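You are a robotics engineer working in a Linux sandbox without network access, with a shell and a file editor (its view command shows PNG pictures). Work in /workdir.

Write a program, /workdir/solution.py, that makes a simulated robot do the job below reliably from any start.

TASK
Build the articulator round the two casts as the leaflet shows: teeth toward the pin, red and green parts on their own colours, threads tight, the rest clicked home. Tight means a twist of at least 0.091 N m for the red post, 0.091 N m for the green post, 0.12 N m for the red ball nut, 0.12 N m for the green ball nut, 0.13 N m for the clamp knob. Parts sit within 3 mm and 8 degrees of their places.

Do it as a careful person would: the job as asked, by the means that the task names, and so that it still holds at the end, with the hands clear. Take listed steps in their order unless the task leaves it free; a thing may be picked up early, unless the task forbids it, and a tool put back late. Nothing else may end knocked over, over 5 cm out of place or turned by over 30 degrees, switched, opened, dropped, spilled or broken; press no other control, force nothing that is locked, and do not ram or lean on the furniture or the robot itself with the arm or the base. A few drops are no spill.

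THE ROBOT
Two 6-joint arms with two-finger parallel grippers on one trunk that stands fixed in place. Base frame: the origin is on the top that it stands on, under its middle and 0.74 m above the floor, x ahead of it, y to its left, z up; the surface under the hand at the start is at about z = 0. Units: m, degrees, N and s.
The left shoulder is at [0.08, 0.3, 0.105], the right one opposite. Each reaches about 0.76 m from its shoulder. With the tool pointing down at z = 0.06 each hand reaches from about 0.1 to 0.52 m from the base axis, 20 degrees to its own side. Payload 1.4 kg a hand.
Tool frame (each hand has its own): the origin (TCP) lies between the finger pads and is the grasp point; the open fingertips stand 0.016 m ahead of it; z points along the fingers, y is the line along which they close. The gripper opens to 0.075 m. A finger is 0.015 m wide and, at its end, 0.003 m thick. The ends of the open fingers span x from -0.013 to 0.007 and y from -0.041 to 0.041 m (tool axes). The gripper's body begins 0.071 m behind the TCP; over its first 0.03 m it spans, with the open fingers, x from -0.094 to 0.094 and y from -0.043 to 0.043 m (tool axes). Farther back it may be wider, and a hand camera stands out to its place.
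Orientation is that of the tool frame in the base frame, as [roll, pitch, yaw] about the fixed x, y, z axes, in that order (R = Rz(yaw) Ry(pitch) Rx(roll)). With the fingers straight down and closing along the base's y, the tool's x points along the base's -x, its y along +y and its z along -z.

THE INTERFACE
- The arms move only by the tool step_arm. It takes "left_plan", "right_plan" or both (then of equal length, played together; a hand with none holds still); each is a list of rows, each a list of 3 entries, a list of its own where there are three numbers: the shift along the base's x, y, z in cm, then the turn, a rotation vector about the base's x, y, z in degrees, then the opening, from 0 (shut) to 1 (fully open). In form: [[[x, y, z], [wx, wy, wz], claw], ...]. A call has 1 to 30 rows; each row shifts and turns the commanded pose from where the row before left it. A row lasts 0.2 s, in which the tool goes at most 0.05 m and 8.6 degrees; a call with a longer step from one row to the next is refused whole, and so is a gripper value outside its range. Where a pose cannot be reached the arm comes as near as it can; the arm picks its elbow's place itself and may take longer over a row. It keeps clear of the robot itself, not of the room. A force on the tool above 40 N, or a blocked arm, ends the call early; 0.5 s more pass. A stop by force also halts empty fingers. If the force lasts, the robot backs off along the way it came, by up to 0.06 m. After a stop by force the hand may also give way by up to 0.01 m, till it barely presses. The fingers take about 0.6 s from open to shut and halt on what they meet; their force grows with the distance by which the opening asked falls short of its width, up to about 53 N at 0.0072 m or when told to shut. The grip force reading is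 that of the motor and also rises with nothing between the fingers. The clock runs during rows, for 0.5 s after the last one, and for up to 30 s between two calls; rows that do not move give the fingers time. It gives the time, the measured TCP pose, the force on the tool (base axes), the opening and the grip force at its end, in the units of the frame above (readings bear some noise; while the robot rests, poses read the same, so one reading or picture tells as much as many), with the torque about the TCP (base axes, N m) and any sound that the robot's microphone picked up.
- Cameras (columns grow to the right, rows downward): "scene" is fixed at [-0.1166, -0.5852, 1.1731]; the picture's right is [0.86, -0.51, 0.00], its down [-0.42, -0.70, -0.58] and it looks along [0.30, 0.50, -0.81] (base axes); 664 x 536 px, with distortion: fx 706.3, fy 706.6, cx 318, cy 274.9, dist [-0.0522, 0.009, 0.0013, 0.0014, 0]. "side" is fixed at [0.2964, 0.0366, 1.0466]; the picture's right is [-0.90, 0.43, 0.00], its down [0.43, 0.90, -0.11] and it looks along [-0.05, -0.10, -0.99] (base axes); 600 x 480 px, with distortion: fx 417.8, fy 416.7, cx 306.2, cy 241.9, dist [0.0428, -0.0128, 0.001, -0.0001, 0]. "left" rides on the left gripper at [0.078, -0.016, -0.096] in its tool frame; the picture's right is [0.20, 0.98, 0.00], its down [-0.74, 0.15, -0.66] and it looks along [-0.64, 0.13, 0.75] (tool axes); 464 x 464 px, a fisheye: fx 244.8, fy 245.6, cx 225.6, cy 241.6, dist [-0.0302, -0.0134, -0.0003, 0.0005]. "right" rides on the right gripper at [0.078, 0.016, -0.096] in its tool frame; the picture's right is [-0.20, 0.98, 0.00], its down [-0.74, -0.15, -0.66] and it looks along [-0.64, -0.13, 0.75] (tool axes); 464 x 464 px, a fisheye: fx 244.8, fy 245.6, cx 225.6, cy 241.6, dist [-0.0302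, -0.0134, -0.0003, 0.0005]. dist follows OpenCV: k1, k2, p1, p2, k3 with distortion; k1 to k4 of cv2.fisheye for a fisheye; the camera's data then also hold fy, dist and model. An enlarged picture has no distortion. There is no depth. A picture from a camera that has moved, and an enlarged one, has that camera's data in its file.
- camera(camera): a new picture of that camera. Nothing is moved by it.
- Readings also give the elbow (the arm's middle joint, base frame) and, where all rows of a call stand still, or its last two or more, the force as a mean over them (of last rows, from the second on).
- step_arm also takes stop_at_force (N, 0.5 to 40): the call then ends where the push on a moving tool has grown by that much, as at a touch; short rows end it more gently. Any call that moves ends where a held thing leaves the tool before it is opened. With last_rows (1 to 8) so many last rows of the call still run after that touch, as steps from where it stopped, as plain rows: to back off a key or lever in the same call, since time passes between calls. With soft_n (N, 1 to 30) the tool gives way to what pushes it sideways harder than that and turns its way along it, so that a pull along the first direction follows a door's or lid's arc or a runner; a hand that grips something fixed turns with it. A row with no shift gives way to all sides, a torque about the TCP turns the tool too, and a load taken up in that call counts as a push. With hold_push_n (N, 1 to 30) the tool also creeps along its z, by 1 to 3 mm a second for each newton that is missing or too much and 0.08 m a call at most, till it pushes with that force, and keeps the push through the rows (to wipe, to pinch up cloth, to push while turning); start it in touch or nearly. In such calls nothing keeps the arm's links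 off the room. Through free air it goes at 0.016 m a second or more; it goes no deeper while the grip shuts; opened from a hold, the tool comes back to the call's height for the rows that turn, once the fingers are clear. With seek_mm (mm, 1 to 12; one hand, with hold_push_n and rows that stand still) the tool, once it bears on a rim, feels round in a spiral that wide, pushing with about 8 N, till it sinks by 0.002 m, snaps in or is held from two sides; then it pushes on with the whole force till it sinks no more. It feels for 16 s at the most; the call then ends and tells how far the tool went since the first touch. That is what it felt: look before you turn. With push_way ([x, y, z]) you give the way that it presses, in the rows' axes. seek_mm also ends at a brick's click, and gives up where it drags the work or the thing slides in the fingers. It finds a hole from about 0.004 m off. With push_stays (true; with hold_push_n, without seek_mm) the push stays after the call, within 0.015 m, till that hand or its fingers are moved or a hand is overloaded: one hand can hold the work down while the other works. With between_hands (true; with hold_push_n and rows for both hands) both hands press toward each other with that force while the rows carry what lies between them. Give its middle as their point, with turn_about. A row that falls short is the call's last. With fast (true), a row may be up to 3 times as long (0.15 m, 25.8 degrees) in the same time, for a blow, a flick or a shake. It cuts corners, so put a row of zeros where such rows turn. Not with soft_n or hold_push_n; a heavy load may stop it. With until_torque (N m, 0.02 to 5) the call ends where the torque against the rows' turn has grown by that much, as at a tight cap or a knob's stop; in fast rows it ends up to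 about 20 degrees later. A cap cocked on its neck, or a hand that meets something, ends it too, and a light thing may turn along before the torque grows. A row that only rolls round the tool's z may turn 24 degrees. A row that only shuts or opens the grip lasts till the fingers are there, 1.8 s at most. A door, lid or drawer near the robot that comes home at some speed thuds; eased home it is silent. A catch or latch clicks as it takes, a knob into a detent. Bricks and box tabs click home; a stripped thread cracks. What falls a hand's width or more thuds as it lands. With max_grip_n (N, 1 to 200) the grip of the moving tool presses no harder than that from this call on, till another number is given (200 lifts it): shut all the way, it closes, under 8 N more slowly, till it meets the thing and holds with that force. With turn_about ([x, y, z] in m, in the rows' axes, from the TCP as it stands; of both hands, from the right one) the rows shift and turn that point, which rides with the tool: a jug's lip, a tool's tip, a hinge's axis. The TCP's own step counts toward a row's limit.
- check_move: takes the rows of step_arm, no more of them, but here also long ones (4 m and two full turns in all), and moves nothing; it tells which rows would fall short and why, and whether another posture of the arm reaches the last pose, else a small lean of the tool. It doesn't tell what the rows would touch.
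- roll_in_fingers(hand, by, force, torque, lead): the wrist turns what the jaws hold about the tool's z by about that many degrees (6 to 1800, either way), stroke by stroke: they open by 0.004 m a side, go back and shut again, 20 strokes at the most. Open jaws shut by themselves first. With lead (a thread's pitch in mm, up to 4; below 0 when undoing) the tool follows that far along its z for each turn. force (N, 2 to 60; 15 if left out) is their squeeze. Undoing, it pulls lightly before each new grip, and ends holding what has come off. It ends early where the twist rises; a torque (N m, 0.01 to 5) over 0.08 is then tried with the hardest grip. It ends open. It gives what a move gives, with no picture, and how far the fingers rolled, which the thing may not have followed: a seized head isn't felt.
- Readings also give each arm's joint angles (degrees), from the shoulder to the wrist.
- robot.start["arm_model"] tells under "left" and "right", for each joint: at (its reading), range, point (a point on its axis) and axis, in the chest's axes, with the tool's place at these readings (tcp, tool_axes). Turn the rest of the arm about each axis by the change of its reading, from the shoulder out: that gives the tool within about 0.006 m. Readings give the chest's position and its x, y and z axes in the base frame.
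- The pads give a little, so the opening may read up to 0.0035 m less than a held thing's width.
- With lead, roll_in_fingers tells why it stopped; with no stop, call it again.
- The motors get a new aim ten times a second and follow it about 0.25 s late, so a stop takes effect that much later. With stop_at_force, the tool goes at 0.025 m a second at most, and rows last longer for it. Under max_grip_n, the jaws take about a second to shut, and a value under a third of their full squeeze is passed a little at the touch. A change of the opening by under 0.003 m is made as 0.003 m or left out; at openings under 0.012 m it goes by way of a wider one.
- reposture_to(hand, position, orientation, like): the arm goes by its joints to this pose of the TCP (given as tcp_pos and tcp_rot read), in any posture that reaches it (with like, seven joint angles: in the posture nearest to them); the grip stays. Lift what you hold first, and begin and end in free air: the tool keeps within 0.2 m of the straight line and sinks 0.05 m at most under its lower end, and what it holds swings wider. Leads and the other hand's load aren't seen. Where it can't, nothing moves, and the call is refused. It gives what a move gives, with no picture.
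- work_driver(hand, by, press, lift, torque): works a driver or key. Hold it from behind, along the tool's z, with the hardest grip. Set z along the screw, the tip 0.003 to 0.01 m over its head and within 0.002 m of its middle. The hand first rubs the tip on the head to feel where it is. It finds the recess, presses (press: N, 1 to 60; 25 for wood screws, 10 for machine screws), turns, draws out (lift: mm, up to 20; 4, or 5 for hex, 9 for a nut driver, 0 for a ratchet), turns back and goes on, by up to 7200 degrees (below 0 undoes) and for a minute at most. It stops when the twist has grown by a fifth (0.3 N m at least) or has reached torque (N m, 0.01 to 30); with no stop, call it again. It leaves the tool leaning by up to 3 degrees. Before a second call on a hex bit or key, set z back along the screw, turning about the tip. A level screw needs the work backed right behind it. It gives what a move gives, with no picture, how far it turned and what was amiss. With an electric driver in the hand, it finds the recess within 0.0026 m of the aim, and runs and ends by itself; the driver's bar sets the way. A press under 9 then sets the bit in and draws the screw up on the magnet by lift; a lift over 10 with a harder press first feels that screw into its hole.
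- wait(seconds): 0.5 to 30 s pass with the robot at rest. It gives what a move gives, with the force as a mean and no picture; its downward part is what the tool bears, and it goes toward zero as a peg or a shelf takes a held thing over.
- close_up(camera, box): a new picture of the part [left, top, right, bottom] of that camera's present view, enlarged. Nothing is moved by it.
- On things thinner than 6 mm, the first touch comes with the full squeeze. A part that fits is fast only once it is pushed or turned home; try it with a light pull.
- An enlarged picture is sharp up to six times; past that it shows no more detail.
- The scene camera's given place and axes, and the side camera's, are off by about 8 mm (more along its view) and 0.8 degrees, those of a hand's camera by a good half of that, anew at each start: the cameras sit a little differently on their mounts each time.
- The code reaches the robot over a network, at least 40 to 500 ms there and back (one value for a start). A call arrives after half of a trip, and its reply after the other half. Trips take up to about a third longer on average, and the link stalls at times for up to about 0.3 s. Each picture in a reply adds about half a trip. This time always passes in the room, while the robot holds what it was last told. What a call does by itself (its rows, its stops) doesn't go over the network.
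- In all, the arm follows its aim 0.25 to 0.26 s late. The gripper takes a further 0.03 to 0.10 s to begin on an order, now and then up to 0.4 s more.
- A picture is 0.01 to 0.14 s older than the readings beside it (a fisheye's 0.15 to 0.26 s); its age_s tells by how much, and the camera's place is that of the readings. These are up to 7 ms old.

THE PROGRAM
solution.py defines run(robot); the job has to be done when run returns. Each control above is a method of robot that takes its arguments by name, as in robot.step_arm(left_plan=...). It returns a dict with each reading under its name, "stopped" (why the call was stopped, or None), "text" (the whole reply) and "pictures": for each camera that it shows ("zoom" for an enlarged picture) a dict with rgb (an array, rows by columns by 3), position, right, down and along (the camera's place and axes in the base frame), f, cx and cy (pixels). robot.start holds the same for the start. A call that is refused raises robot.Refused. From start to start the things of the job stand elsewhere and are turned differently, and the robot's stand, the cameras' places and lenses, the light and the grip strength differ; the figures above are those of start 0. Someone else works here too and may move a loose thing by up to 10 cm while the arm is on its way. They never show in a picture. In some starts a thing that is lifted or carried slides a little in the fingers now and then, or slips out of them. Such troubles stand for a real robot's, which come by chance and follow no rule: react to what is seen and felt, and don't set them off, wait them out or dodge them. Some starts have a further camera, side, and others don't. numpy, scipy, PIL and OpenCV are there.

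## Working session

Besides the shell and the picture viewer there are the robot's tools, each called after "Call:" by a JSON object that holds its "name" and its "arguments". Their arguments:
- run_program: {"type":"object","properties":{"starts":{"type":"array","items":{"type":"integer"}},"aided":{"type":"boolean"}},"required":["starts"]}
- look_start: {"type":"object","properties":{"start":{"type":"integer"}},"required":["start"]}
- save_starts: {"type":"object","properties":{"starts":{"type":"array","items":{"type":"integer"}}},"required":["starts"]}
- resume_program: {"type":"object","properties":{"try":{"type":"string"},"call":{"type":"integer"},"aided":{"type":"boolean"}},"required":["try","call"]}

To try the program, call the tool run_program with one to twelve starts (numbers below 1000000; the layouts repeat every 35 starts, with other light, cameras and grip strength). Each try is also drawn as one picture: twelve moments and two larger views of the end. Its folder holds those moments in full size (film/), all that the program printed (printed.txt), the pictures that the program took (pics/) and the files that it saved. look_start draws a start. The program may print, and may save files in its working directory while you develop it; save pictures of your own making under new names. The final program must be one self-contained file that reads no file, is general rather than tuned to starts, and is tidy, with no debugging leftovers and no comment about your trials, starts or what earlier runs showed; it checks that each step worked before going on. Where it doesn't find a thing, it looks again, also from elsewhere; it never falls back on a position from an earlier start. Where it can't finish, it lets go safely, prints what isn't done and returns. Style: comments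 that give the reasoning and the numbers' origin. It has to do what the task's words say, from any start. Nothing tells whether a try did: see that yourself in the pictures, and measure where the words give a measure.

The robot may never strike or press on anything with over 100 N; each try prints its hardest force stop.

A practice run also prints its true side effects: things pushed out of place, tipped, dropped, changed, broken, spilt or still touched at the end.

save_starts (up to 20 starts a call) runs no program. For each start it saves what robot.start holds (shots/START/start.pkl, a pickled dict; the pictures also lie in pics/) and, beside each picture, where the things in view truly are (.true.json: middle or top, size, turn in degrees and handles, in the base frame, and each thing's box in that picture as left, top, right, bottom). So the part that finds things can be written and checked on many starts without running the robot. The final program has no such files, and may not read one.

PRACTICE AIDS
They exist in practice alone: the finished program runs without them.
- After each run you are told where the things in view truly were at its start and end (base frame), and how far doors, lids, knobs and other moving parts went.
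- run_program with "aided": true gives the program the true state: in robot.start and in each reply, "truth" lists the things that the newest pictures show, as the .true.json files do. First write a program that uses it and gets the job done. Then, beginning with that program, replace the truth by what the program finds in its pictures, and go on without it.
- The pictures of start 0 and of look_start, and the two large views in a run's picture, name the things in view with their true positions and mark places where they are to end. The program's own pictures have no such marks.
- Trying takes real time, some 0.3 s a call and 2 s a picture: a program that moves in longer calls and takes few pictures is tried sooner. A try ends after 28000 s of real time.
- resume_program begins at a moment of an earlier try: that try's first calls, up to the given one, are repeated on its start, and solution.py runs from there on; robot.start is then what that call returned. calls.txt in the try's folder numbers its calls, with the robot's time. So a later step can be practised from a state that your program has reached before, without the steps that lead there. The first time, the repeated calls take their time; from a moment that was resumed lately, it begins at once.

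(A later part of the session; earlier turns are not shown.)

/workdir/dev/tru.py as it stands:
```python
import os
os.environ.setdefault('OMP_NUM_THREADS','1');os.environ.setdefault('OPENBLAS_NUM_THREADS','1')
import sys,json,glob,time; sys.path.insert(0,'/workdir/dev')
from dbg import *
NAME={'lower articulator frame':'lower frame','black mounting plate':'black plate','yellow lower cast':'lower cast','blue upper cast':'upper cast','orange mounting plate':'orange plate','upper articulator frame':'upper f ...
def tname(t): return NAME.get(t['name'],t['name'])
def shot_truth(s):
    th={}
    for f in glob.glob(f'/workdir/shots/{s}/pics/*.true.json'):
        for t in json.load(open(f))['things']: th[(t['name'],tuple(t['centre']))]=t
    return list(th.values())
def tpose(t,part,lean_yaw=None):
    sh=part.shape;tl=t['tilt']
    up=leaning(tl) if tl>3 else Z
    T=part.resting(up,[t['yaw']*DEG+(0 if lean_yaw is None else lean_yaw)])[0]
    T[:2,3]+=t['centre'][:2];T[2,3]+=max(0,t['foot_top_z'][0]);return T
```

```bash
cd /workdir; cat src/66_plan.py src/70_hands.py
```

```text
# ======================================================================================
# Planning: which hand takes a part and how, where it is set down if it has to change hands or be
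# turned over, and which way the arm goes. Prices are in units of "somewhat awkward".
# ======================================================================================

FINGER_PLAY = 5 * MM                                    # between an open finger and the part
SWEEP_PLAY = 5 * MM                                     # more opening, for swinging back round a part
DRAW = 0.035                                            # straight up, this frees the guide pin from its sleeve
SHORT = 4 * MM                                          # the last aiming is done this far above a touch
REGRIP = 4.0                                            # the price of setting a part down on the way

Move = namedtuple("Move", "arm take width place final")  # take: the grip; place: the part's pose after it


def opening_for(width):
    return np.minimum(width + 2 * FINGER_PLAY, FULL_OPENING)


def leans(grips):
    return np.arccos(-grips.pose[:, 2, 2].clip(-1, 1))


def spun(part, T):
    """The poses that look the same as T. The first of a round part has its y level."""
    first = math.atan2(T[2, 1], T[2, 0]) if part.spins == ROUND else 0.0
    return T @ pose(rotation=rot(np.outer(first + np.arange(part.spins) * 2 * math.pi / part.spins, Z)))


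def tool_prices(bench, arm, part, places, grips, widths, lift, exact=True):
    """The price of each of the grips on a part that has the pose of the same number; the hand must
    also be able to rise by lift. Unless exact, nothing but the bench top counts as in the way."""
    tools = places @ grips
    prices = np.full(len(tools), np.inf)
    keep = np.flatnonzero(tools[:, 2, 2] < -0.25)
    q = inverse(arm.side, tools[keep])
    room = np.minimum(arm.room(q), arm.room(inverse(arm.side, shifted(tools[keep], Z * lift))))
    keep, q, room = (array[room > 2 * DEG] for array in (keep, q, room))
    local = finger_spheres(opening_for(widths[keep]))
    fingers, hand = placed(tools[keep], local), placed(tools[keep], hand_spheres(arm.side))
    low, bulk = ((spheres[..., 2] - spheres[..., 3]).min(-1) for spheres in (fingers, hand))
    fine = (low > 0.8 * MM) & (bulk > 3 * MM)
    keep, q, room, local, fingers, bulk = (array[fine] for array in (keep, q, room, local, fingers, bulk))
    if not len(keep):
        return prices
    tilt = np.arccos(-tools[keep, 2, 2].clip(-1, 1))
    reach = np.linalg.norm((tools[keep, :3, 3] - ARM_BASE[arm.side])[:, :2], axis=1)
    price = (tilt / (45 * DEG)) ** 2 + 2 * ramp(room, 12 * DEG, 2 * DEG) ** 2 + (np.abs(reach - 0.3) / 0.2) ** 2
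    price += 0.3 * (q[:, 4] / (45 * DEG)) ** 2
    if exact:
        touch = bench.clearance(fingers, [part])
        beside = np.min([bench.clearance(fingers + (0, 0, rise, 0), [part]) for rise in (0.005, 0.02, 0.04)], 0)
        own = apply(grips[keep], local[..., :3])
        own = (part.shape.distance(own.reshape(-1, 3)).reshape(own.shape[:2]) - local[..., 3]).min(1)
        bulk = bench.arm_clearance(arm, q, bench.robot_besides(arm, bench.other(arm).parking), [part])
        price += 3 * ramp(beside, 6 * MM, 0) ** 2
        price[(np.minimum(touch, beside) < 0.6 * MM) | (own < FINGER_PLAY - 1.5 * MM) | (bulk < 3 * MM)] = np.inf
    prices[keep] = price + 3 * ramp(bulk, CAP, 0) ** 2
    return prices


def grip_prices(bench, part, T, lift, wanted=None, exact=True):
    """For each arm and each grip on a part at T: the price, and the pose like T that it is had at."""
    places, grips = spun(part, T), part.grips
    prices = np.full((len(bench.arms), len(places), len(grips.pose)), np.inf)
    for number, arm in enumerate(bench.arms):
        asked = np.ones(prices.shape[1:], bool) if wanted is None else np.tile(wanted[number], (len(places), 1))
        # The pads must close on the part's sides at about the same height.
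        asked &= np.abs(places[:, 2, :3] @ grips.pose[:, :3, 1].T) < (0.2 if part.spins == ROUND else 0.75)
        spin, grip = np.nonzero(asked)
        if len(spin) and np.linalg.norm(T[:2, 3] - ARM_BASE[arm.side][:2]) < 0.75:
            prices[number, spin, grip] = tool_prices(bench, arm, part, places[spin], grips.pose[grip],
                                                     grips.width[grip], lift, exact)
    return prices.min(1), places[prices.argmin(1)]


def free_places(bench, part):
    """Poses in which a part can be set down on bare bench, each with the price of its being cramped."""
    room = bench.room
    taken = room.taken | room.outline(bench.located([part]), 0)
    free = cv2.distanceTransform((~taken).astype(np.uint8), cv2.DIST_L2, 5) * room.CELL

    def free_at(points):
        cells = room.cells(points).round().astype(int).clip(0, np.subtract(room.shape, 1))
        return free[cells[..., 0], cells[..., 1]]
    spots = at_height(np.mgrid[0.08:0.45:0.012, -0.55:0.55:0.012].reshape(2, -1).T, 0)
    worth = np.minimum(free_at(spots), part.shape.radius + 0.035) - 0.06 * np.hypot(spots[:, 0] - 0.24, spots[:, 1])
    places = []
    for _ in range(7):
        spot = spots[worth.argmax()]
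        worth[np.linalg.norm(spots - spot, axis=1) < 0.07] = -1
        for up, price in part.layings:
            turns = 1 if abs(up[2]) > 0.999 and part.spins == ROUND else 8
            for T in shifted(part.resting(up, np.arange(turns) * 2 * math.pi / turns), spot):
                gap = free_at(apply(T, part.shape.spheres[:, :3])).min()
                if gap > 0.012:
                    places.append((T, price + 2 * ramp(gap, 0.035, 0.012)))
    return places


def plan_move(bench, part, seat):
    """The first move of the cheapest way to bring a part to its seat, or without a seat just out of the
    way; None if there is none."""
    grips = part.grips
    start, start_poses = grip_prices(bench, part, part.T, DRAW)
    start = start + grips.price + part.penalty

    def move(total, poses, final):
        arm, grip = np.unravel_index(total.argmin(), total.shape)
        return Move(bench.arms[arm], inv(part.T) @ start_poses[arm, grip] @ grips.pose[grip], grips.width[grip],
                    poses[arm, grip] @ grips.pose[grip], final)
    if np.isinf(start.min()):
        return None
    goal = np.full(start.shape, np.inf)
    if seat is not None:
        goal, goal_poses = grip_prices(bench, part, seat, part.travel + SHORT)
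        # A leaning hand sees the seat badly, and its soft wrist cannot push straight down.
        goal += (leans(grips) / (22 * DEG)) ** 2
        direct = start + goal
        if direct.min() <= start.min() + (goal + grips.price).min() + REGRIP:
            return move(direct, goal_poses, True) if np.isfinite(direct.min()) else None
    # Each free place is first priced roughly, and exactly once it comes out as the best first stop.
    places = free_places(bench, part)
    stops = np.array([grip_prices(bench, part, T, DRAW, exact=False)[0] + price for T, price in places])
    exact = {}
    while len(places):
        ahead, onward = goal, np.zeros(len(places))
        for _ in range(3 if seat is not None else 0):
            onward = (stops + ahead + grips.price).min((1, 2)) + REGRIP
            ahead = np.minimum(goal, (stops + onward[:, None, None]).min(0))
        totals = (start + stops).min((1, 2)) + onward
        best = totals.argmin()
        if totals[best] >= (start + goal).min():
            break
        if best in exact:
            return move(start + stops[best], exact[best], False)
        T, price = places[best]
        prices, exact[best] = grip_prices(bench, part, T, DRAW)
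        stops[best] = prices + price
    return move(start + goal, goal_poses, True) if np.isfinite((start + goal).min()) else None


def plan_push(bench, part):
    """The most upright hold of a part that sits on the articulator."""
    prices, places = grip_prices(bench, part, part.T, SHORT)
    prices += part.grips.price + (leans(part.grips) / (10 * DEG)) ** 2
    arm, grip = np.unravel_index(prices.argmin(), prices.shape)
    if np.isinf(prices.min()):
        raise Setback(f"no hand can push the {part.name}")
    tool = places[arm, grip] @ part.grips.pose[grip]
    return Move(bench.arms[arm], inv(part.T) @ tool, part.grips.width[grip], tool, True)


def drawn_up(q, lean, wrist):
    """The same bearing with the forearm rising a little, so that the hand is 0.2 m or more up."""
    return np.array([q[0], lean * DEG, (69 - lean) * DEG, wrist * DEG, 0, q[5]])


def plan_route(bench, arm, goal):
    """A joint path to the goal that keeps clear of everything, by way of drawn-up postures if need be."""
    start = arm.wrist.q
    routes = [(start, goal)]
    for lean, wrist in itertools.product((-30, -10, 15), (80, 45)):
        first, last = drawn_up(start, lean, wrist), drawn_up(goal, lean, wrist)
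        routes += [(start, (first + last) / 2, goal), (start, first, goal), (start, last, goal), (start, first, last, goal)]
    for rise in (0.04, 0.09):
        first, last = (inverse_leaning(arm.side, shifted(forward(arm.side, q), Z * rise)) for q in (start, goal))
        if arm.room(np.array([first, last])).min() > 0:
            middle = drawn_up((start + goal) / 2, -10, 60)
            routes += [(start, first, last, goal), (start, first, middle, last, goal), (start, last, goal),
                       (start, first, goal)]
    best, least = None, -np.inf
    for stations in sorted(routes, key=lambda route: np.linalg.norm(np.diff(route, axis=0), axis=1).sum()):
        path = joint_line(*stations)
        gaps = bench.moving_clearance(arm, path)
        # The ends are as close to things as they are; from there the gap has to widen.
        tips = forward(arm.side, path)[:, :3, 3]
        due = [gaps[end] - 3 * MM + 0.15 * np.linalg.norm(tips - tips[end], axis=1) for end in (0, -1)]
        spare = (gaps - np.minimum(np.minimum(*due), CAP - 2 * MM)).min()
        if spare >= 0:
            return path
        if spare > least and gaps.min() > min(gaps[0], gaps[-1], 6 * MM) - 2 * MM:
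            best, least = path, spare
    if best is None:
        raise Setback("there is no free way for the arm")
    return best


def plan_viewpoint(bench, arm, part, other_sight, later):
    """A posture from which an arm's camera sees the foot of a part and its seat as much across another
    line of sight as may be, clear of the spheres that the other arm will fill later. Or None."""
    foot = part.T[:3, 3]
    bearing = math.atan2(*(foot - ARM_BASE[arm.side])[1::-1])
    q = np.random.default_rng(0).uniform((-55, -50, 40, -75, -65, -105), (55, 75, 168, 80, 65, 105), (20000, 6)) * DEG
    q[:, 0] += bearing
    cameras = forward(arm.side, q) @ arm.camera.value
    eyes = cameras[:, :3, 3]
    distance, sights = np.linalg.norm(foot - eyes, axis=1), unit(foot - eyes)
    # Enlarged six times, a pixel is 0.7 mrad; nearer than 0.2 m the shapes' own errors matter more.
    doubt = np.hypot(distance, 0.2) / (np.linalg.norm(np.cross(sights, other_sight), axis=1) + 0.05)
    doubt *= 1 + 2 * (sights[:, 2] + 0.25) ** 2         # heights show best from just above the level
    doubt[((sights * cameras[:, :3, 2]).sum(1) < math.cos(35 * DEG)) | (distance < 0.13) | (arm.room(q) < 5 * DEG)] = np.inf
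    best = np.argsort(doubt)[:min(500, np.isfinite(doubt).sum())]
    bulk = np.concatenate([arm.ends(q[best]), placed(forward(arm.side, q[best]), hand_spheres(arm.side)),
                           link_spheres(arm.side, q[best])], 1)
    best = best[(gap_between(bulk, later) > 0.025) & (bench.moving_clearance(arm, q[best]) > 0.017)][:80]
    local = part.shape.spheres[:, :3]
    local = local[local[:, 2] < local[:, 2].min() + 0.02]
    points = np.vstack([apply(part.T, local), foot - np.outer((4, 8, 12), Z) * MM])
    around = [body for body in bench.bodies([part]) if body not in arm.fingers]
    spheres = bench.robot_besides(arm, bench.other(arm).wrist.q)
    for k in best:
        free = in_sight(eyes[k], points, spheres) & (first_hit(around, eyes[k], points - eyes[k])[0] > 0.97)
        doubt[k] /= (free.mean() + 0.01) * (0.1 + (bench.room.distance(np.linspace(eyes[k], foot, 40)[:-6]) > 0).all())
    return q[best[doubt[best].argmin()]] if len(best) else None


def plan_strokes(bench, part, seat):
    """The arm, width and tool poses of the longest sweep that turns a seated part clockwise."""
    grips, best = part.grips, None
    upright = np.flatnonzero(leans(grips) < 16 * DEG)
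    places = seat @ pose(rotation=rot(np.outer(-np.arange(72) * 5 * DEG, Z)))
    for arm, grip in itertools.product(bench.arms, upright):
        many = np.tile(grips.pose[grip], (72, 1, 1))
        prices = tool_prices(bench, arm, part, places, many, np.full(72, grips.width[grip] + SWEEP_PLAY), 2 * MM)
        first = np.argmax(prices)                       # joint 6 cannot make a whole turn, so there is a gap
        runs, count = ndimage.label(np.roll(prices, -first) < 4.5)
        for number in range(1, count + 1):
            spins = (np.flatnonzero(runs == number) + first) % 72
            spins = spins[max(0, len(spins) - 41) // 2:][:41]
            worth = len(spins) / 12 - prices[spins].mean() - grips.price[grip] - 8.5 * leans(grips)[grip]
            if len(spins) > 5 and (best is None or worth > best[0]):
                best = worth, arm, grips.width[grip], places[spins] @ grips.pose[grip]
    if best is None:
        raise Setback("no hand can turn the " + part.name)
    return best[1:]


# ======================================================================================
# Handling parts. Every touch is aimed by a picture that shows the hand and the part together.
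# ======================================================================================

STANDOFF = 0.035                                        # from where a part or a seat is first looked at
PAD_GIVE = 4.5 * MM                                     # the task allows the pads 3.5 mm


def twin_near(part, T, like):
    """Of the poses that look the same as T, the one that is nearest to another."""
    turn, step = yaw_of(inv(T) @ like), 2 * math.pi / part.spins
    return T @ pose(rotation=rot(Z * (turn if part.spins == ROUND else round(turn / step) * step)))


def top_of(part):
    return apply(part.T, part.shape.hull)[:, 2].max()


class Hands:
    def __init__(self, bench):
        self.bench, self.belief = bench, bench.belief

    def check_load(self, arm):
        part = arm.load
        if part is not None and arm.width < arm.held_width - PAD_GIVE:
            self.let_go(arm)
            part.score = 0.0
            raise Setback(f"the {part.name} is not in the fingers")

    def go(self, arm, path, **options):
        done = arm.follow(path, **options)
        self.check_load(arm)
        if not done:
            raise Setback("the arm was stopped")

    def rise(self, arm, height):
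        self.go(arm, arm.line_to(shifted(arm.wrist.T, Z * height)), speed=0.012)

    def park(self, arm):
        if np.abs(arm.wrist.q - arm.parking).max() > 6 * DEG:
            self.go(arm, plan_route(self.bench, arm, arm.parking))

    def travel(self, arm, q):
        if not arm.room(q) > -2 * DEG:
            raise Setback("the arm does not reach")
        self.park(self.bench.other(arm))
        self.go(arm, plan_route(self.bench, arm, q))

    @staticmethod
    def above(arm, part, T):
        """The posture straight above a tool pose in which the fingertips are clear of a part."""
        return inverse_leaning(arm.side, shifted(T, Z * max(top_of(part) + 0.012 - apply(T, TIP)[2], STANDOFF)))

    def see(self, camera, groups, points, margin=0.012):
        """Fits each group to a new picture of the points. Tells for each whether it was found."""
        view = self.bench.look(camera, points, margin)
        # The fingers' width vouches for a held part, so less of its edges will do.
        least = [0.7 * FOUND if isinstance(group[0].parent, Wrist) else FOUND for group in groups]
        return [view is not None and (self.bench.observe(view, group, share) or 0) >= share
                for group, share in zip(groups, least)]

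    def see_part(self, arm, part):
        doubt = math.sqrt(np.trace(self.belief.doubt(part, arm.camera)[:3, :3]))
        return self.see(arm.camera, [[part]], apply(part.T, part.shape.hull), 0.008 + 2 * doubt)[0]

    def see_load(self, arm):
        """A carried part may have slid, mostly along the pads and round the line of closing."""
        for scale in (1, 3):
            self.belief.loosen(arm.load, scale * np.array([2 * MM, 0.3 * MM, 2 * MM, 0.6 * DEG, 4 * DEG, 0.6 * DEG]))
            if self.see_part(arm, arm.load):
                return
        raise Setback(f"the {arm.load.name} cannot be made out in the fingers")

    def close_in(self, arm, goal, point, watch, tolerance, radius):
        """Stops just above the tool pose goal(), and sets the other joints so that joint 2 alone will bring
        a point (tool axes) and all within a radius of it there. Returns the angle for joint 2."""
        self.go(arm, arm.line_to(shifted(goal(), Z * SHORT)), speed=0.008)
        for tries_left in range(4, -1, -1):
            watch()
            here, there = apply(arm.wrist.T, point), apply(goal(), point)
            turns = arm.fine_turns(here, there - here, difference(goal(), arm.wrist.T)[5])
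            others = turns * (1, 0, 1, 1, 1, 1)
            step = arm.point_jacobian(here) @ others
            if not tries_left or np.linalg.norm(step[:2]) + abs(step[5]) * radius < tolerance:
                break
            if np.linalg.norm(step[:3]) > 6 * MM:
                self.go(arm, arm.line_to(shifted(goal(), Z * SHORT)), speed=0.008)
            else:
                if here[2] + min(step[2], 0) - there[2] < 1.5 * MM:
                    others[1] = turns[1] + SHORT / arm.point_jacobian(here)[2, 1]
                arm.creep(others)
        return turns[1]

    def approach(self, move, part):
        """Goes above a part and looks at it. Tells whether the move that was planned still suits."""
        arm, before = move.arm, part.T
        arm.opening = float(opening_for(move.width))
        self.travel(arm, self.above(arm, part, part.T @ move.take))
        self.bench.allow_for_nudge(part)
        if not self.see_part(arm, part):
            part.score = 0.0
            raise Setback(f"the {part.name} is not where it was")
        self.bench.rest_on_support(part)
        if part.spins == ROUND:                         # pictures tell nothing of its spin
            part.value = twin_near(part, part.T, before)
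        step = difference(part.T @ move.take, before @ move.take)
        return np.linalg.norm(step[:3]) < 7 * MM and np.linalg.norm(step[3:]) < 8 * DEG

    def grasp(self, move, part, watch):
        arm = move.arm
        angle = self.close_in(arm, lambda: part.T @ move.take, TIP, watch, 0.9 * MM, 0.01)
        arm.creep(angle * np.eye(6)[1])
        arm.set_grip(0, max_grip_n=200)
        arm.load, arm.held_width = part, move.width
        self.belief.hand_over(part, arm.wrist)
        # Closing centres the part and squares it to the pads; it hardly moves it along them.
        self.belief.loosen(part, [1 * MM, 3 * MM, 0.7 * MM, 2 * DEG, 1.5 * DEG, 2 * DEG])
        self.check_load(arm)
        if arm.width > move.width + 3 * MM:
            self.let_go(arm)
            raise Setback(f"the fingers have not closed on the {part.name}")
        if part.spins == ROUND:
            site, line = apply(part.T, part.shape.middle * Z), arm.wrist.T[:3, 1]
            self.belief.state(part, site, line, (arm.wrist.T[:3, 3] - site) @ line, 0.7 * MM, arm.wrist)

    def pick(self, move, part):
        self.grasp(move, part, lambda: self.see_part(move.arm, part))
        part.clicked = False
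        self.rise(move.arm, DRAW + 5 * MM)
        self.see_load(move.arm)

    def let_go(self, arm, parent=None):
        part, arm.load = arm.load, None
        arm.set_grip(opening_for(arm.held_width))
        self.belief.hand_over(part, parent)
        self.belief.loosen(part, np.repeat([1.5 * MM, 2 * DEG], 3))

    def withdraw(self, arm, part):
        self.rise(arm, max(top_of(part) + 0.012 - apply(arm.wrist.T, TIP)[2], 0.03))

    def set_down(self, move, part):
        arm, place = move.arm, move.place @ inv(move.take)
        self.travel(arm, inverse_leaning(arm.side, shifted(move.place, Z * STANDOFF)))
        self.belief.loosen(part, [2 * MM, 0.3 * MM, 2 * MM, 0.6 * DEG, 4 * DEG, 0.6 * DEG])
        self.see_part(arm, part)
        self.go(arm, arm.line_to(shifted(twin_near(part, place, part.T) @ inv(part.value), Z * SHORT)), speed=0.008)
        corners, tips = apply(part.T, part.shape.hull), placed(arm.wrist.T, finger_spheres(arm.width))
        drop = min(corners[:, 2].min(), (tips[:, 2] - tips[:, 3]).min()) + 1 * MM
        arm.sink(-drop / arm.point_jacobian(corners.mean(0))[2, 1])
        arm.relax()
        self.let_go(arm)
        self.withdraw(arm, part)
        self.belief.loosen(part, np.repeat([4 * MM, 5 * DEG], 3))
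        if not self.see_part(arm, part):
            part.score = 0.0
            raise Setback(f"the {part.name} has not stayed where it was put")
        self.bench.rest_on_support(part)
```

```bash
cd /workdir; cat src/74_fit.py src/80_job.py; cat dev/har.py
```

```text
# ======================================================================================
# Fitting parts to the articulator. A peg's chamfer forgives 1.3 mm, and one camera is less sure than
# that along its line of sight, so the idle hand watches from the side.
# ======================================================================================

SEATED = 1.2 * MM                                       # over its seat, a part counts as down
CLICK_FORCE = 30                                        # the task's push fits take up to about 25 N
PITCH = 1 * MM                                          # a post takes four turns for its 4 mm
PAD_FRICTION = 0.46                                     # from the torque at which a gripped post slips
RUNNING_GRIP = 14                                       # N: twice what turns a free thread without slip
FINAL_TWIST, PROOF_TWIST = 0.4, 0.14                    # N m: the task asks for 0.091 to 0.13


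def seat_of(part):
    return part.on.T @ inv(part.on.seat) @ part.seat


def height_of(part):
    return part.T[2, 3] - seat_of(part)[2, 3]


class Fitter(Hands):
    def see_seat(self, part, *cameras):
        """Looks at a part and at the articulator round its seat. Tells how often each was found."""
        self.bench.start_afresh()
        self.belief.loosen(part, np.repeat([1.5 * MM, 1 * DEG], 3))
        found = []
        for camera in cameras:
            seat = seat_of(part)[:3, 3]
            points = np.vstack([apply(part.T, part.shape.hull).clip(seat - 0.07, seat + 0.07),
                                part.T[:3, 3] + square_around(0.025), seat + square_around(0.035) - 0.02 * Z])
            found.append(self.see(camera, [self.bench.assembly([part]), [part]], points))
        return np.sum(found, 0)[::-1]

    def see_articulator(self, camera):
        """A wide look, for when the camera has just come or the frame may have been pushed."""
        for _ in range(2):
            self.bench.allow_for_nudge(self.bench.frame)
            points = np.vstack([apply(part.T, part.shape.hull) for part in self.bench.assembly()])
            if self.see(camera, [self.bench.assembly()], points)[0]:
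                return True
            self.bench.doubt_camera(camera)
        return False

    def witnesses(self, arm, part, drop=0.0):
        """Brings the other hand to watch a part, out of the way of this one as it goes down by drop and
        up again. Returns the cameras that there are to watch with."""
        other, sight = self.bench.other(arm), unit(part.T[:3, 3] - arm.camera.T[:3, 3])
        later = [inverse_leaning(arm.side, shifted(arm.wrist.T, Z * rise)) for rise in (-drop, -drop / 2, 0, 0.04)]
        later = np.vstack([spheres(q) for q in later if not np.isnan(q).any() for spheres in (arm.spheres, arm.ends)])
        q = plan_viewpoint(self.bench, other, part, sight, later)
        if q is None:
            return [arm.camera, *self.bench.fixed]
        self.go(other, plan_route(self.bench, other, q))
        self.see_articulator(other.camera)
        return [other.camera, arm.camera]

    def mate(self, move, part):
        """Brings a held part down over its pegs, as far as it goes without force. Returns the cameras."""
        arm = move.arm

        def goal(height, offset=0.0):
            return shifted(twin_near(part, seat_of(part), move.place @ part.value), Z * height + offset) @ inv(part.value)
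        self.travel(arm, inverse_leaning(arm.side, goal(part.travel + 0.025)))
        self.see_load(arm)
        if not self.see_articulator(arm.camera):
            self.bench.frame.score = 0.0
            raise Setback("the articulator is not where it was")
        self.go(arm, arm.line_to(goal(part.travel + 0.012)), speed=0.008)
        cameras = self.witnesses(arm, part, part.travel + 0.012)
        self.see_seat(part, *cameras)
        clicks = arm.clicks
        for stage in part.stages:
            # Twice where the pictures say, and then round about that place.
            for offset in at_height(np.vstack([np.zeros((2, 2)), circle(1.3 * MM, 5)]), 0):
                angle = self.close_in(arm, lambda: goal(stage, offset), part.value[:3, 3],
                                      lambda: self.see_seat(part, *cameras), 0.45 * MM,
                                      0.0 if part.spins == ROUND else 0.7 * part.shape.radius)
                foot = part.T[:3, 3]
                arm.sink(angle - min(stage - part.thread, 7 * MM) / arm.point_jacobian(foot)[2, 1], arm.bias_for(foot, -3 * Z))
                self.check_load(arm)
                self.see_seat(part, *cameras)
                if arm.clicks > clicks or height_of(part) < stage - 1.5 * MM:
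                    break
                self.rise(arm, 0.008)
                self.see_load(arm)
            else:
                raise Setback(f"the {part.name} does not go on")
        if part.stages[-1] - part.thread > 10 * MM:
            self.go(arm, arm.line_to(goal(part.thread)), speed=0.004, push=(part.T[:3, 3], -2 * Z))
        part.clicked = arm.clicks > clicks
        if part.thread or part.loose or arm.wrist.T[2, 2] > -math.cos(20 * DEG):
            arm.ease_off()
        elif not part.clicked:
            self.press(arm, part)
        return cameras

    def press(self, arm, part):
        """Pushes a held part straight down, harder and harder till it clicks, and eases off again."""
        clicks, start, second, point = arm.clicks, arm.wrist.reading, np.eye(6)[1], part.T[:3, 3]
        for force in np.arange(6, CLICK_FORCE + 1, 6):
            aim = np.where(second, arm.wrist.reading + arm.lag(second), start + arm.resting_lead())
            aim += arm.bias_for(point, -force * Z)
            if not arm.send([(aim + inverse(arm.side, arm.aim)) / 2, aim, aim]) or arm.clicks > clicks:
                break
        part.clicked = arm.clicks > clicks
        arm.ease_off()

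    def leave(self, arm, part, cameras=None):
        """Takes the hand off a part on the articulator, and makes sure that it sits on its pegs."""
        if arm.load is not None:
            self.let_go(arm, self.bench.frame)
        self.withdraw(arm, part)
        cameras = cameras or self.witnesses(arm, part)
        for _ in range(2):
            found = self.see_seat(part, *cameras).all()
            off = np.linalg.norm((part.T - seat_of(part))[:2, 3])
            if found and off < 2.5 * MM and height_of(part) < part.travel - 1 * MM:
                self.bench.settle(part, max(height_of(part), 0))
                return self.park(self.bench.other(arm))
            self.belief.loosen(part, np.repeat([4 * MM, 8 * DEG], 3))
        self.belief.hand_over(part, None)
        raise Setback(f"the {part.name} does not sit on its pegs")

    def push_home(self, part):
        """Takes a new hold, from straight above, of a part that has not clicked yet."""
        move = plan_push(self.bench, part)
        move.arm.opening = float(opening_for(move.width))
        self.travel(move.arm, self.above(move.arm, part, part.T @ move.take))
        self.see_articulator(move.arm.camera)
        self.grasp(move, part, lambda: self.see_mounted(move.arm, part))
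        self.press(move.arm, part)
        self.leave(move.arm, part)

    def see_mounted(self, arm, part):
        self.bench.start_afresh()
        self.bench.settle(part, height_of(part))
        points = np.vstack([apply(part.T, part.shape.hull), seat_of(part)[:3, 3] + square_around(0.03)])
        return self.see(arm.camera, [self.bench.assembly([part]) + [part]], points)[0]

    def stroke(self, arm, part, width, angle, firm):
        """Turns a part clockwise with one grip. A firm stroke also pushes, which keeps the frame from
        turning along, and reads the twist as it goes. Returns the angle made and the greatest twist."""
        opening, axis = arm.opening, seat_of(part)[:3, 3]
        arm.set_grip(0, max_grip_n=FINAL_TWIST / (PAD_FRICTION * width) if firm else RUNNING_GRIP)
        if abs(arm.width - width) > PAD_GIVE:
            arm.set_grip(opening)
            raise Setback(f"the fingers have missed the {part.name}")
        turns = np.linspace(0, angle, 3 + int(angle / (5 * DEG)))
        tools = pose(axis - np.outer(turns / (2 * math.pi), Z * PITCH), rot(np.outer(-turns, Z))) @ shifted(arm.wrist.T, -axis)
        path = inverse(arm.side, tools)
        count = max(2, np.cumprod(arm.room(path) > -1 * DEG).sum())
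        twists = []
        for first in range(0, count - 1, 3 if firm else count):
            arm.follow(path[:count][first:first + 4 if firm else count], speed=0.012 if firm else 0.045,
                       push=(axis, -12 * Z * firm))
            twists.append(arm.torque[2])
        made = turns[count - 1] + difference(tools[count - 1], arm.wrist.T)[5]
        arm.ease_off()
        arm.set_grip(opening)
        return made, max(twists)

    def tighten(self, part):
        """Screws a part down in strokes: a light grip runs it nearly home and a hard one finishes it.
        Returns the arm, and whether the twist has risen by more than the task asks."""
        arm, width, tools = plan_strokes(self.bench, part, seat_of(part))
        sweep = shifted(tools, -seat_of(part)[:3, 3])
        height = part.thread if height_of(part) > part.thread - 1 * MM else height_of(part) - 0.5 * MM
        left = height / PITCH * 2 * math.pi

        def tool(number=0):
            return shifted(sweep[number], seat_of(part)[:3, 3] + Z * height)

        def turn(angle, firm):
            """One stroke, the swing back round the part, and a look to set the fingers right again."""
            nonlocal left, height
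            made, twist = self.stroke(arm, part, width, angle, firm)
            left -= made
            height = max(left, 0) / (2 * math.pi) * PITCH
            self.bench.settle(part, height)
            back = inverse(arm.side, shifted(tool(slice(None, None, -1)), Z * MM))
            self.go(arm, back[np.abs(back[:-1, 5] - arm.wrist.q[5]).argmin():], speed=0.12, fast=True)
            self.see_mounted(arm, part)
            here, there = apply(arm.wrist.T, TIP), apply(tool(), TIP)
            if np.linalg.norm(there - here) > 1.5 * MM:
                arm.creep(arm.fine_turns(here, there - here, 0) * (1, 1, 1, 1, 1, 0))
            return twist
        arm.opening = float(opening_for(width + SWEEP_PLAY))
        self.travel(arm, self.above(arm, part, tool()))
        self.see_articulator(arm.camera)
        arm.creep(self.close_in(arm, tool, TIP, lambda: self.see_mounted(arm, part), 1 * MM, 0.0) * np.eye(6)[1])
        idle = turn(40 * DEG, True)                     # the joints' friction shows as a twist too
        for _ in range(60):
            if left > 30 * DEG:
                turn(min(left - 20 * DEG, (len(sweep) - 1) * 5 * DEG), False)
        hard = 0
        for _ in range(11):                             # a whole turn and more
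            hard = hard + 1 if turn(40 * DEG, True) > idle + PROOF_TWIST else 0
            if hard == 2:
                break
        return arm, hard == 2


# ======================================================================================
# The job.
# ======================================================================================

def vantage(arm, point):
    """A posture high over the bench, from which the hand's camera looks down at a point."""
    way = point - ARM_BASE[arm.side]
    return drawn_up((math.atan2(way[1], way[0]), 0, 0, 0, 0, 0), np.interp(np.hypot(*way[:2]), (0.2, 0.45), (-32, 15)), 83)


class Job(Fitter):
    def __init__(self, robot):
        super().__init__(Bench(robot))
        self.move = None                                # the one that was begun last

    def look_over(self, camera, tile, parts=None, thorough=False):
        view = self.bench.look(camera, np.vstack([tile + square_around(TILE - 0.01), tile + 0.1 * Z]))
        if view is not None:
            self.bench.recheck(view)
            self.bench.search(view, tile, parts or self.bench.missing(), thorough)

    def survey(self):
        bench = self.bench
        for arm in bench.arms:
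            tips = [(FINGER_FRONT * MM, way * (arm.width / 2 + out), z) for way in (-1, 1)
                    for out, z in ((0, 0.016), (0.016, -0.035))]
            self.see(arm.camera, [arm.fingers], apply(arm.wrist.T, tips))
            self.go(arm, joint_line(arm.wrist.q, drawn_up(arm.wrist.q, 15, 83), arm.parking))
        tiles = sorted(TILES, key=lambda tile: np.hypot(1.5 * (tile[0] - 0.3), tile[1]))
        for camera in bench.fixed[::-1]:
            bench.glimpse(camera)
            for tile in tiles:
                if camera.sees(tile):
                    self.look_over(camera, tile)
        for arm in bench.arms:
            own = [tile for tile in TILES if tile[1] * ARM_BASE[arm.side][1] > 0
                   and np.linalg.norm((tile - ARM_BASE[arm.side])[:2]) > 0.12]
            for tile in sorted(own, key=lambda tile: -vantage(arm, tile)[0] * ARM_BASE[arm.side][1]):
                self.go(arm, joint_line(arm.wrist.q, vantage(arm, tile)))
                self.look_over(arm.camera, tile)
                bench.glimpse(arm.camera)
            self.go(arm, joint_line(arm.wrist.q, arm.parking))
        bench.room.carve(bench.located())
        bench.frame.home = True

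    def find(self, part):
        """Seeks a part that is not where it was: nearby first, and in its usual ways of lying first."""
        bench = self.bench
        near = (bench.frame if part.value is None else part).T[:3, 3] * (1, 1, 0)
        tiles = [near] + sorted(TILES, key=lambda tile: np.linalg.norm(tile - near))
        for count, thorough in ((5, False), (7, True), (len(tiles), False), (len(tiles), True)):
            for tile in tiles[:count]:
                arm = bench.arms[tile[1] < 0]
                if np.linalg.norm((tile - ARM_BASE[arm.side])[:2]) < 0.15:
                    arm = bench.other(arm)
                self.travel(arm, vantage(arm, tile))
                for camera in [arm.camera, *bench.fixed]:
                    if part.score < SURE and camera.sees(tile):
                        self.look_over(camera, tile, [part], thorough)
                if part.score >= SURE:
                    break
            if part.score >= (LIKELY if thorough else SURE):
                return bench.room.forget([part])
        raise Setback(f"the {part.name} is nowhere to be seen")

    def carry(self, part, seat):
        """Picks a part up, and sets it down again unless the hold suits its seat. Tells whether a hold is
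        possible at all."""
        move = plan_move(self.bench, part, seat)
        if move is not None:
            self.move = move
            if self.approach(move, part):
                self.pick(move, part)
                if not move.final:
                    self.set_down(move, part)
        return move is not None

    def fetch(self, part):
        """Gets a part into a hold that suits its seat, first clearing away what lies on or against it."""
        bench = self.bench
        for _ in range(10):
            if part.score < LIKELY:
                self.find(part)
            riders = bench.touching(bench.frame, -3 * MM * Z, 0) + bench.touching(part, -3 * MM * Z, 0)
            if not any(self.carry(other, None) for other in riders if other is not part):
                if not (self.carry(part, seat_of(part)) or any(self.carry(other, None) for other in bench.touching(part, 0, 0.03))):
                    raise Setback(f"no hand can take the {part.name}")
            if self.move.arm.load is part:
                return
        raise Setback(f"the {part.name} cannot be brought into a hold that suits")

    def install(self, part):
        bench = self.bench
        if part.parent is not bench.frame:
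            if not isinstance(part.parent, Wrist):
                self.fetch(part)
            self.leave(self.move.arm, part, self.mate(self.move, part))
        down = height_of(part) < SEATED
        if part.thread:
            arm, fast = self.tighten(part)
            self.leave(arm, part)
        elif not (part.loose or part.clicked):
            self.push_home(part)
        if not (height_of(part) < SEATED and (fast or down if part.thread else part.loose or part.clicked or down)):
            raise Setback(f"the {part.name} is not home")
        part.home = True
from tru import *
import zlib,traceback,functools
G=dict(robot=None,calls=0,clock=0,n=0,log=None,truth={},depth=0,pics=True)
def log(*a):
    G['log'].write('%6.1f %s%s\n'%(G['clock'],' '*G['depth'],' '.join(str(x) for x in a)));G['log'].flush()
def f1(v): return '['+' '.join('%.1f'%x for x in np.ravel(v))+']'
class Proxy:
    def __getstate__(s): return {}
    def __setstate__(s,d): pass
    def __getattr__(s,n):
        if n.startswith('__'): raise AttributeError(n)
        a=getattr(G['robot'],n)
        if n in('start','Refused'): return a
        def call(**k):
            G['calls']+=1;r=a(**k)
            G['clock']=r.get('clock',G['clock']) or G['clock']
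            if 'truth' in r: G['last_truth']=r['truth']
            if n not in('close_up','camera'):
              for l in r['text'].split('\n'):
                if l.strip() and not any(l.startswith(x) for x in('clock','left_','right_','chest')) and 'joints allow' not in l: log('>>',l[:300])
            return r
        return call
def true_all():
    out={}
    for c in('scene','side','left','right'):
        if c in G['robot'].start['pictures'] or G.get('resumed'):
            try: r=Proxy().camera(camera=c)
            except Exception: continue
            for t in r.get('truth',[]): out[(t['name'],tuple(np.round(t['centre'],2)))]=t
            if G.get('quick',True) and c=='side': break
    return list(out.values())
def true_rel(name):
    if not G['aided']: return
    th=true_all();F=[t for t in th if tname(t)=='lower frame']
    if not F: return
    F=F[0];sh=G['job'].bench.frame.shape;T=pose(F['centre'],rot(Z*F['yaw']*DEG))@pose(-sh.middle);T[2,3]=0
    for t in th:
        if tname(t)==name: log('TRUE',name,'rel',f1(apply(inv(T),t['centre'])/MM),'yaw %.0f tilt %.0f'%(wrapped((t['yaw']-F['yaw'])*DEG)/DEG,t['tilt']),'z',f1(np.array(t['foot_top_z'])/MM),'frame',f1(np.array(F['centre'][:2])/MM),F['yaw'])
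def wrap(cls,name,before=None,after=None):
    f=getattr(cls,name)
    @functools.wraps(f)
    def g(*a,**k):
        if before:
            m=before(*a,**k)
            if m is not None: log(name,m)
        G['depth']+=1
        try: r=f(*a,**k)
        finally: G['depth']-=1
        if after:
            m=after(r,*a,**k)
            if m is not None: log(name,'=',m)
        return r
    setattr(cls,name,g)
def nm(b): return getattr(b,'name','finger')
def st(a): return 'p%s F%s Mz%.2f w%.1f'%(f1(a.wrist.T[:3,3]/MM),f1(a.force),a.torque[2],a.width/MM)
def install_logging():
    obs=Bench.observe
    def observe(s,view,group,*a,**k):
        B=[b.T for b in group];C=view.T;rej=s.belief.reject;acc=s.belief.accept;info={}
        def note(ok):
            info['su']=s.belief.surprise();info['d']=difference(inv(view.T)@group[0].T,inv(C)@B[0]);info['ok']=ok
            if G['pics'] and (G.get('phase')!='survey'):
                G['n']+=1;cv2.imwrite('ov/%04d.jpg'%G['n'],overlay(view,group,s.bodies(),1,'%d %s %s'%(G['n'],nm(group[0]),'' if ok else 'REJ')),[1,88])
        s.belief.reject=lambda:(note(False),rej());s.belief.accept=lambda:(note(True),acc())
        try: r=obs(s,view,group,*a,**k)
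        finally: del s.belief.reject,s.belief.accept
        if G.get('phase')!='survey': log('see#%d'%G['n'],view.camera.name[:2],nm(group[0]),'-' if r is None else '%.2f'%r,'su%.1f'%info['su'],'d%s %.1f'%(f1(C[:3,:3]@info['d'][:3]/MM),np.linalg.norm(info['d'][3:])/DEG),'' if info['ok'] else 'REJ')
        return r
    Bench.observe=observe
    wrap(Bench,'admit',before=lambda s,v,p,T,sc:'%s %s %.2f at %s'%(v.camera.name,p.name,sc,f1(apply(T,p.shape.middle)/MM)))
    pm=core.plan_move
    def plan_move(b,p,*a,**k):
        t=time.process_time();m=pm(b,p,*a,**k)
        log('plan',p.name,'NONE' if m is None else '%s final=%s tilt %.0f>%.0f take%s q%s>%s'%(m.arm.side,m.final,angle_between((p.T@m.take)[:3,2],-Z)/DEG,angle_between(m.place[:3,2],-Z)/DEG,f1(apply(m.take,TIP)/MM),(inverse(m.arm.side,p.T@m.take)/DEG).round().astype(int),(inverse(m.arm.side,m.place)/DEG).round().astype(int)),'%.1fs'%(time.process_time()-t));return m
    core.plan_move=plan_move
    wrap(Hands,'travel',after=lambda r,s,a,q:'%s %s'%(a.side,st(a)))
    wrap(Hands,'close_in',after=lambda r,s,a,goal,pt,*x:'J2 %.2f rest %s tilt %.1f %s'%(r/DEG,f1((apply(goal(),pt)-apply(a.wrist.T,pt)-a.point_jacobian(apply(a.wrist.T,pt))[:3,1]*r)/MM),np.linalg.norm(difference(goal(),a.wrist.T)[3:5])/DEG,st(a)))
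    wrap(Arm,'creep',after=lambda r,a,t:f1(t/DEG))
    wrap(Arm,'sink',after=lambda r,a,*x,**k:st(a))
    wrap(Hands,'grasp',after=lambda r,s,m,*x:st(m.arm))
    def seat(r,s,p,*c):
        d=np.sqrt(np.diag(s.belief.doubt(p,p.on,p.T[:3,3])))[:3]
        return '%s h %.1f off %s sd %s tilt %.1f'%(r,height_of(p)/MM,f1((p.T[:2,3]-seat_of(p)[:2,3])/MM),f1(d/MM),angle_between(p.T[:3,2],Z)/DEG)
    wrap(Fitter,'see_seat',after=seat)
    wrap(Fitter,'witnesses',after=lambda r,s,a,p,*x:'%s eye %s q%s'%([c.name for c in r],f1((r[0].T[:3,3]-p.T[:3,3])/MM),(s.bench.other(a).wrist.q/DEG).round().astype(int)))
    wrap(Fitter,'press',before=lambda s,a,p:true_rel(p.name),after=lambda r,s,a,p:'click %s %s'%(p.clicked,st(a)))
    for n in('pick','set_down'): wrap(Hands,n,before=lambda s,m,p:p.name)
    wrap(Fitter,'mate',before=lambda s,m,p:p.name)
    wrap(Job,'find',before=lambda s,p:p.name)
    wrap(Fitter,'push_home',before=lambda s,p:p.name)
    wrap(Fitter,'tighten',before=lambda s,p:p.name,after=lambda r,s,p:str(r[1]))
    wrap(Fitter,'leave',after=lambda r,s,a,p,*x:(true_rel(p.name),'h %.1f'%(height_of(p)/MM))[1])
    wrap(Arm,'follow',after=lambda r,a,*x,**k:st(a) if not r else None)
    wrap(Fitter,'stroke',after=lambda r,s,a,p,w,an,firm:'%.0f>%.0f deg firm=%d twist %.2f'%(an/DEG,r[0]/DEG,firm,r[1]))
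    wrap(Arm,'send',after=lambda r,a,aims,**k:st(a) if G.get('verbose') or sys._getframe(2).f_code.co_name=='press' else None)
    snd=Arm.send
    def send(a,aims,**k):
        b=a.wrist.reading;r=snd(a,aims,**k)
        with open('sends.pkl','ab') as f: pickle.dump((G['clock'],a.side,sys._getframe(1).f_code.co_name,sys._getframe(2).f_code.co_name,a.load is not None,b,np.array(aims),a.wrist.reading,r,a.force,a.torque),f)
        return r
    Arm.send=send
def checkpoint(job,tag):
    g,job.bench.room.glimpses=job.bench.room.glimpses,[]
    open('ck_%s.pkl'%tag,'wb').write(zlib.compress(pickle.dumps((job,G['calls'],G['n'])),1));job.bench.room.glimpses=g
    log('CHECKPOINT',tag,'call',G['calls'],'cpu %.0f'%time.process_time())
def check_survey(job,fix):
    B=job.bench;th=G['start_truth'] if G['aided'] else []
    if G['aided']:
        seen={(t['name'],tuple(np.round(t['centre'],2))):t for t in th+true_all()};th=list(seen.values())
    F=[t for t in th if tname(t)=='lower frame'];off=apply(B.frame.T,B.frame.shape.middle)-F[0]['centre'] if F and B.frame.score>0 else np.zeros(3)
    o=[]
    for p in B.things:
        c=[t for t in th if tname(t)==p.name];m=apply(p.T,p.shape.middle) if p.score>0 else np.full(3,9.)
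        d=min([np.linalg.norm((m-off-t['centre'])[:2]) for t in c]) if c else -1e-3
        o.append('%s %.2f%s'%(p.name,p.score,' WRONG' if d>.02 else ''))
    log('SURVEY off',f1(off/MM),'; '.join(o))
def patch(job):
    if not hasattr(job,'move'): job.move=None
    for a in job.bench.arms:
        if not hasattr(a,'extra_lags'): a.extra_lags=np.zeros((2,6))
    for p,n in zip(job.bench.parts,kit()):
        for k,v in vars(n).items():
            if k not in('value','parent','on','score','home','penalty','clicked') or not hasattr(p,k): setattr(p,k,v)
def begin(robot,resume=None):
    G.update(robot=robot,log=open('log.txt','w'),aided='truth' in robot.start,start_truth=robot.start.get('truth'));os.makedirs('ov',exist_ok=True);install_logging()
    if resume:
        job,G['calls'],G['n']=pickle.loads(zlib.decompress(open(resume,'rb').read()));G['resumed']=True
        patch(job)
    else:
        job=Job(Proxy());G['phase']='survey';G['job']=job;job.survey();G['phase']=None;check_survey(job,True)
    G['job']=job;return job
def run_parts(job,upto=99):
    for k,p in enumerate(job.bench.parts[:upto]):
        if p.home: continue
        checkpoint(job,'%02d'%k);log('=====',p.name)
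        try: job.install(p)
        except Exception:
            log('FAIL',traceback.format_exc());print('FAIL',p.name,traceback.format_exc().strip().split('\n')[-1]);break
    log('END cpu %.0f'%time.process_time())
```

```bash
cd /workdir; cat dev/lg.sh dev/ov.py dev/ck.py dev/ed.py; W=170 dev/lg.sh 027_start20 0 99999 all | grep -v "stroke\|creep" | tail -80
```

```text
#!/bin/bash
# lg.sh RUN FROM TO [all]: the log between two times, without the plain lines
awk -v a=$2 -v b=$3 '$1+0>=a && $1+0<=b' /workdir/runs/$1/log.txt | if [ -z "$4" ]; then grep -v "see#.*[0-9] $\|creep\|CHECKP"; else cat; fi | sed 's/  */ /g' | cut -c1-${W:-170}
import sys,cv2,numpy as np
from dbg import sheet
run=sys.argv[1];n=[int(x) for x in sys.argv[2:]]
sheet([cv2.imread(f'/workdir/runs/{run}/ov/{i:04d}.jpg') for i in n],min(len(n),3 if len(n)<7 else 4),size=464 if len(n)<7 else 350)
from har import *
np.set_printoptions(precision=2,suppress=True,linewidth=190)
def load(path):
    job,_,_=pickle.loads(zlib.decompress(open('/workdir/runs/'+path+'.pkl','rb').read()));patch(job);return job
def sub(f,a,b):
    f='/workdir/'+(f if '/' in f else [x for x in __import__('glob').glob('src/%s*'%f,root_dir='/workdir')][0])
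    s=open(f).read();assert s.count(a)==1,(f,s.count(a),a);open(f,'w').write(s.replace(a,b))
def between(f,a,b,new):
    f='/workdir/'+(f if '/' in f else [x for x in __import__('glob').glob('src/%s*'%f,root_dir='/workdir')][0])
    s=open(f).read();assert s.count(a)==1,(f,s.count(a),a);i=s.index(a);j=s.index(b,i+1) if b else len(s);open(f,'w').write(s[:i]+new+s[j:])
 814.5 travel = left p[289.4 20.1 129.4] F[0.0 -0.7 4.4] Mz0.04 w16.7
 814.5 see#150 le red ball nut 0.35 su0.1 d[0.1 0.0 0.2] 0.1 
 814.5 see#151 le lower frame 0.69 su0.9 d[0.6 0.8 2.1] 0.1 
 823.2 see#152 ri lower frame 0.62 su1.2 d[-2.1 0.0 1.1] 0.8 
 823.2 witnesses = ['right', 'left'] eye [-84.7 -158.4 35.2] q[ 36 -30 138 8 -45 -15]
 823.2 see#153 ri lower frame 0.53 su1.6 d[0.8 0.5 0.1] 0.2 
 823.2 see#154 ri red ball nut 0.74 su1.7 d[-0.8 -1.7 -5.8] 0.8 
 823.2 see#155 le lower frame 0.54 su1.9 d[-0.4 -0.2 -0.6] 1.0 
 823.2 see#156 le red ball nut 0.25 su1.9 d[-0.2 0.7 1.0] 0.3 REJ
 823.2 see_seat = [1 2] h 12.5 off [-1.8 -1.3] sd [0.7 1.3 0.4] tilt 0.8
 825.2 see#157 ri lower frame 0.57 su1.3 d[0.4 0.2 -0.1] 0.2 
 825.2 see#158 ri red ball nut 0.63 su0.7 d[1.1 -0.7 1.1] 1.7 
 825.2 see#159 le lower frame 0.53 su1.2 d[-0.8 0.6 -0.3] 0.2 
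 825.2 see#160 le red ball nut 0.16 su1.2 d[0.1 1.0 0.6] 0.5 REJ
 825.2 see_seat = [1 2] h 13.3 off [-0.3 -0.7] sd [1.0 1.8 0.5] tilt 0.2
 827.5 see#161 ri lower frame 0.63 su1.3 d[-0.1 0.5 -0.0] 0.2 
 827.5 see#162 ri red ball nut 0.68 su0.4 d[-0.2 -0.4 -0.2] 2.5 
 827.5 see#163 le lower frame 0.57 su0.9 d[-0.3 -0.8 0.2] 0.3 
 827.5 see#164 le red ball nut 0.14 su0.7 d[0.5 1.3 0.1] 0.3 REJ
 827.5 see_seat = [1 2] h 11.8 off [0.1 -0.3] sd [1.2 2.1 0.5] tilt 0.9
 827.5 close_in = J2 0.45 rest [-0.1 0.3 -0.3] tilt 1.7 p[291.7 23.0 115.7] F[-0.7 0.1 -1.0] Mz-0.01 w16.7
 829.9 sink = p[292.2 22.8 107.7] F[-2.5 0.8 3.3] Mz0.07 w16.7
 829.9 see#165 ri lower frame 0.70 su0.8 d[-0.2 -0.2 0.0] 0.2 
 829.9 see#166 ri red ball nut 0.65 su0.4 d[0.3 -0.2 1.6] 1.8 
 829.9 see#167 le lower frame 0.52 su1.4 d[0.3 0.8 -0.1] 0.3 
 829.9 see#168 le red ball nut 0.20 su1.3 d[0.4 1.5 0.5] 0.3 REJ
 829.9 see_seat = [1 2] h 5.3 off [0.2 -1.2] sd [1.3 2.3 0.7] tilt 0.3
 835.2 see#169 ri lower frame 0.67 su1.1 d[-0.0 -1.6 0.0] 0.1 
 835.2 see#170 ri red ball nut 0.70 su0.4 d[-0.1 -0.3 0.2] 1.1 
 835.2 see#171 le lower frame 0.48 su2.2 d[-3.1 0.7 0.2] 0.2 
 835.2 see#172 le red ball nut 0.34 su0.7 d[0.8 1.9 0.0] 0.4 REJ
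 835.2 see_seat = [1 2] h 6.4 off [-0.4 -1.6] sd [1.5 2.6 0.7] tilt 0.9
 842.0 TRUE red ball nut rel [-50.2 55.7 104.0] yaw -174 tilt 0 z [92.0 117.0] frame [220.0 -16.0] -104.0
 842.0 leave = h 6.4
 842.0 tighten red ball nut
 846.1 travel = left p[288.3 13.8 142.6] F[0.7 1.9 2.4] Mz-0.10 w32.8
 846.1 see#173 le lower frame 0.52 su0.9 d[-2.1 1.2 0.1] 0.2 
 848.1 see#174 le lower frame 0.53 su0.7 d[0.4 -1.2 0.1] 0.2 
 850.2 see#175 le lower frame 0.57 su0.6 d[0.4 1.0 -0.2] 0.2 
 850.2 close_in = J2 0.56 rest [0.3 0.8 -0.2] tilt 0.3 p[286.6 14.9 111.9] F[0.3 -0.4 0.5] Mz-0.02 w32.8
 866.5 see#176 le lower frame 0.63 su0.6 d[2.3 -0.7 0.3] 0.7 
 884.0 see#177 le lower frame 0.60 su0.5 d[0.8 0.0 0.2] 0.1 
 901.6 see#178 le lower frame 0.58 su0.6 d[0.2 0.3 0.0] 0.0 
 917.4 see#179 le lower frame 0.57 su0.5 d[0.3 -0.2 0.2] 0.1 
 933.3 see#180 le lower frame 0.58 su0.6 d[-0.2 0.1 0.1] 0.0 
 949.3 see#181 le lower frame 0.57 su0.8 d[0.1 -0.1 0.2] 0.0 
 965.2 see#182 le lower frame 0.57 su0.7 d[0.1 0.1 0.3] 0.0 
 981.0 see#183 le lower frame 0.56 su0.7 d[-0.1 -0.3 0.3] 0.1 
 996.8 see#184 le lower frame 0.56 su0.7 d[0.1 -0.5 0.4] 0.2 
1012.6 see#185 le lower frame 0.55 su0.7 d[-0.1 0.4 0.2] 0.2 
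1028.4 see#186 le lower frame 0.55 su0.6 d[0.2 -0.1 0.3] 0.1 
1041.0 see#187 le lower frame 0.55 su1.1 d[-0.3 -0.1 0.3] 0.2 
1056.5 see#188 le lower frame 0.53 su1.4 d[0.8 0.4 -0.4] 0.1 
1071.6 see#189 le lower frame 0.54 su1.3 d[0.6 0.1 0.0] 0.1 
1086.9 see#190 le lower frame 0.53 su1.2 d[-0.5 0.7 -0.3] 0.1 
1086.9 tighten = True
1089.0 FAIL Traceback (most recent call last):
 File "/workdir/dev/har.py", line 136, in run_parts
 try: job.install(p)
 ~~~~~~~~~~~^^^
 File "/workdir/dev/core.py", line 2514, in install
 self.leave(arm, part)
 ~~~~~~~~~~^^^^^^^^^^^
 File "/workdir/dev/har.py", line 47, in g
 try: r=f(*a,**k)
 ~^^^^^^^^
 File "/workdir/dev/core.py", line 2324, in leave
 cameras = cameras or self.witnesses(arm, part)
 ~~~~~~~~~~~~~~^^^^^^^^^^^
 File "/workdir/dev/har.py", line 47, in g
 try: r=f(*a,**k)
 ~^^^^^^^^
 File "/workdir/dev/core.py", line 2264, in witnesses
 self.go(other, plan_route(self.bench, other, q))
 ~~~~~~~~~~^^^^^^^^^^^^^^^^^^^^^^
 File "/workdir/dev/core.py", line 1998, in plan_route
 raise Setback("there is no free way for the arm")
core.Setback: there is no free way for the arm

1089.0 END cpu 15
```

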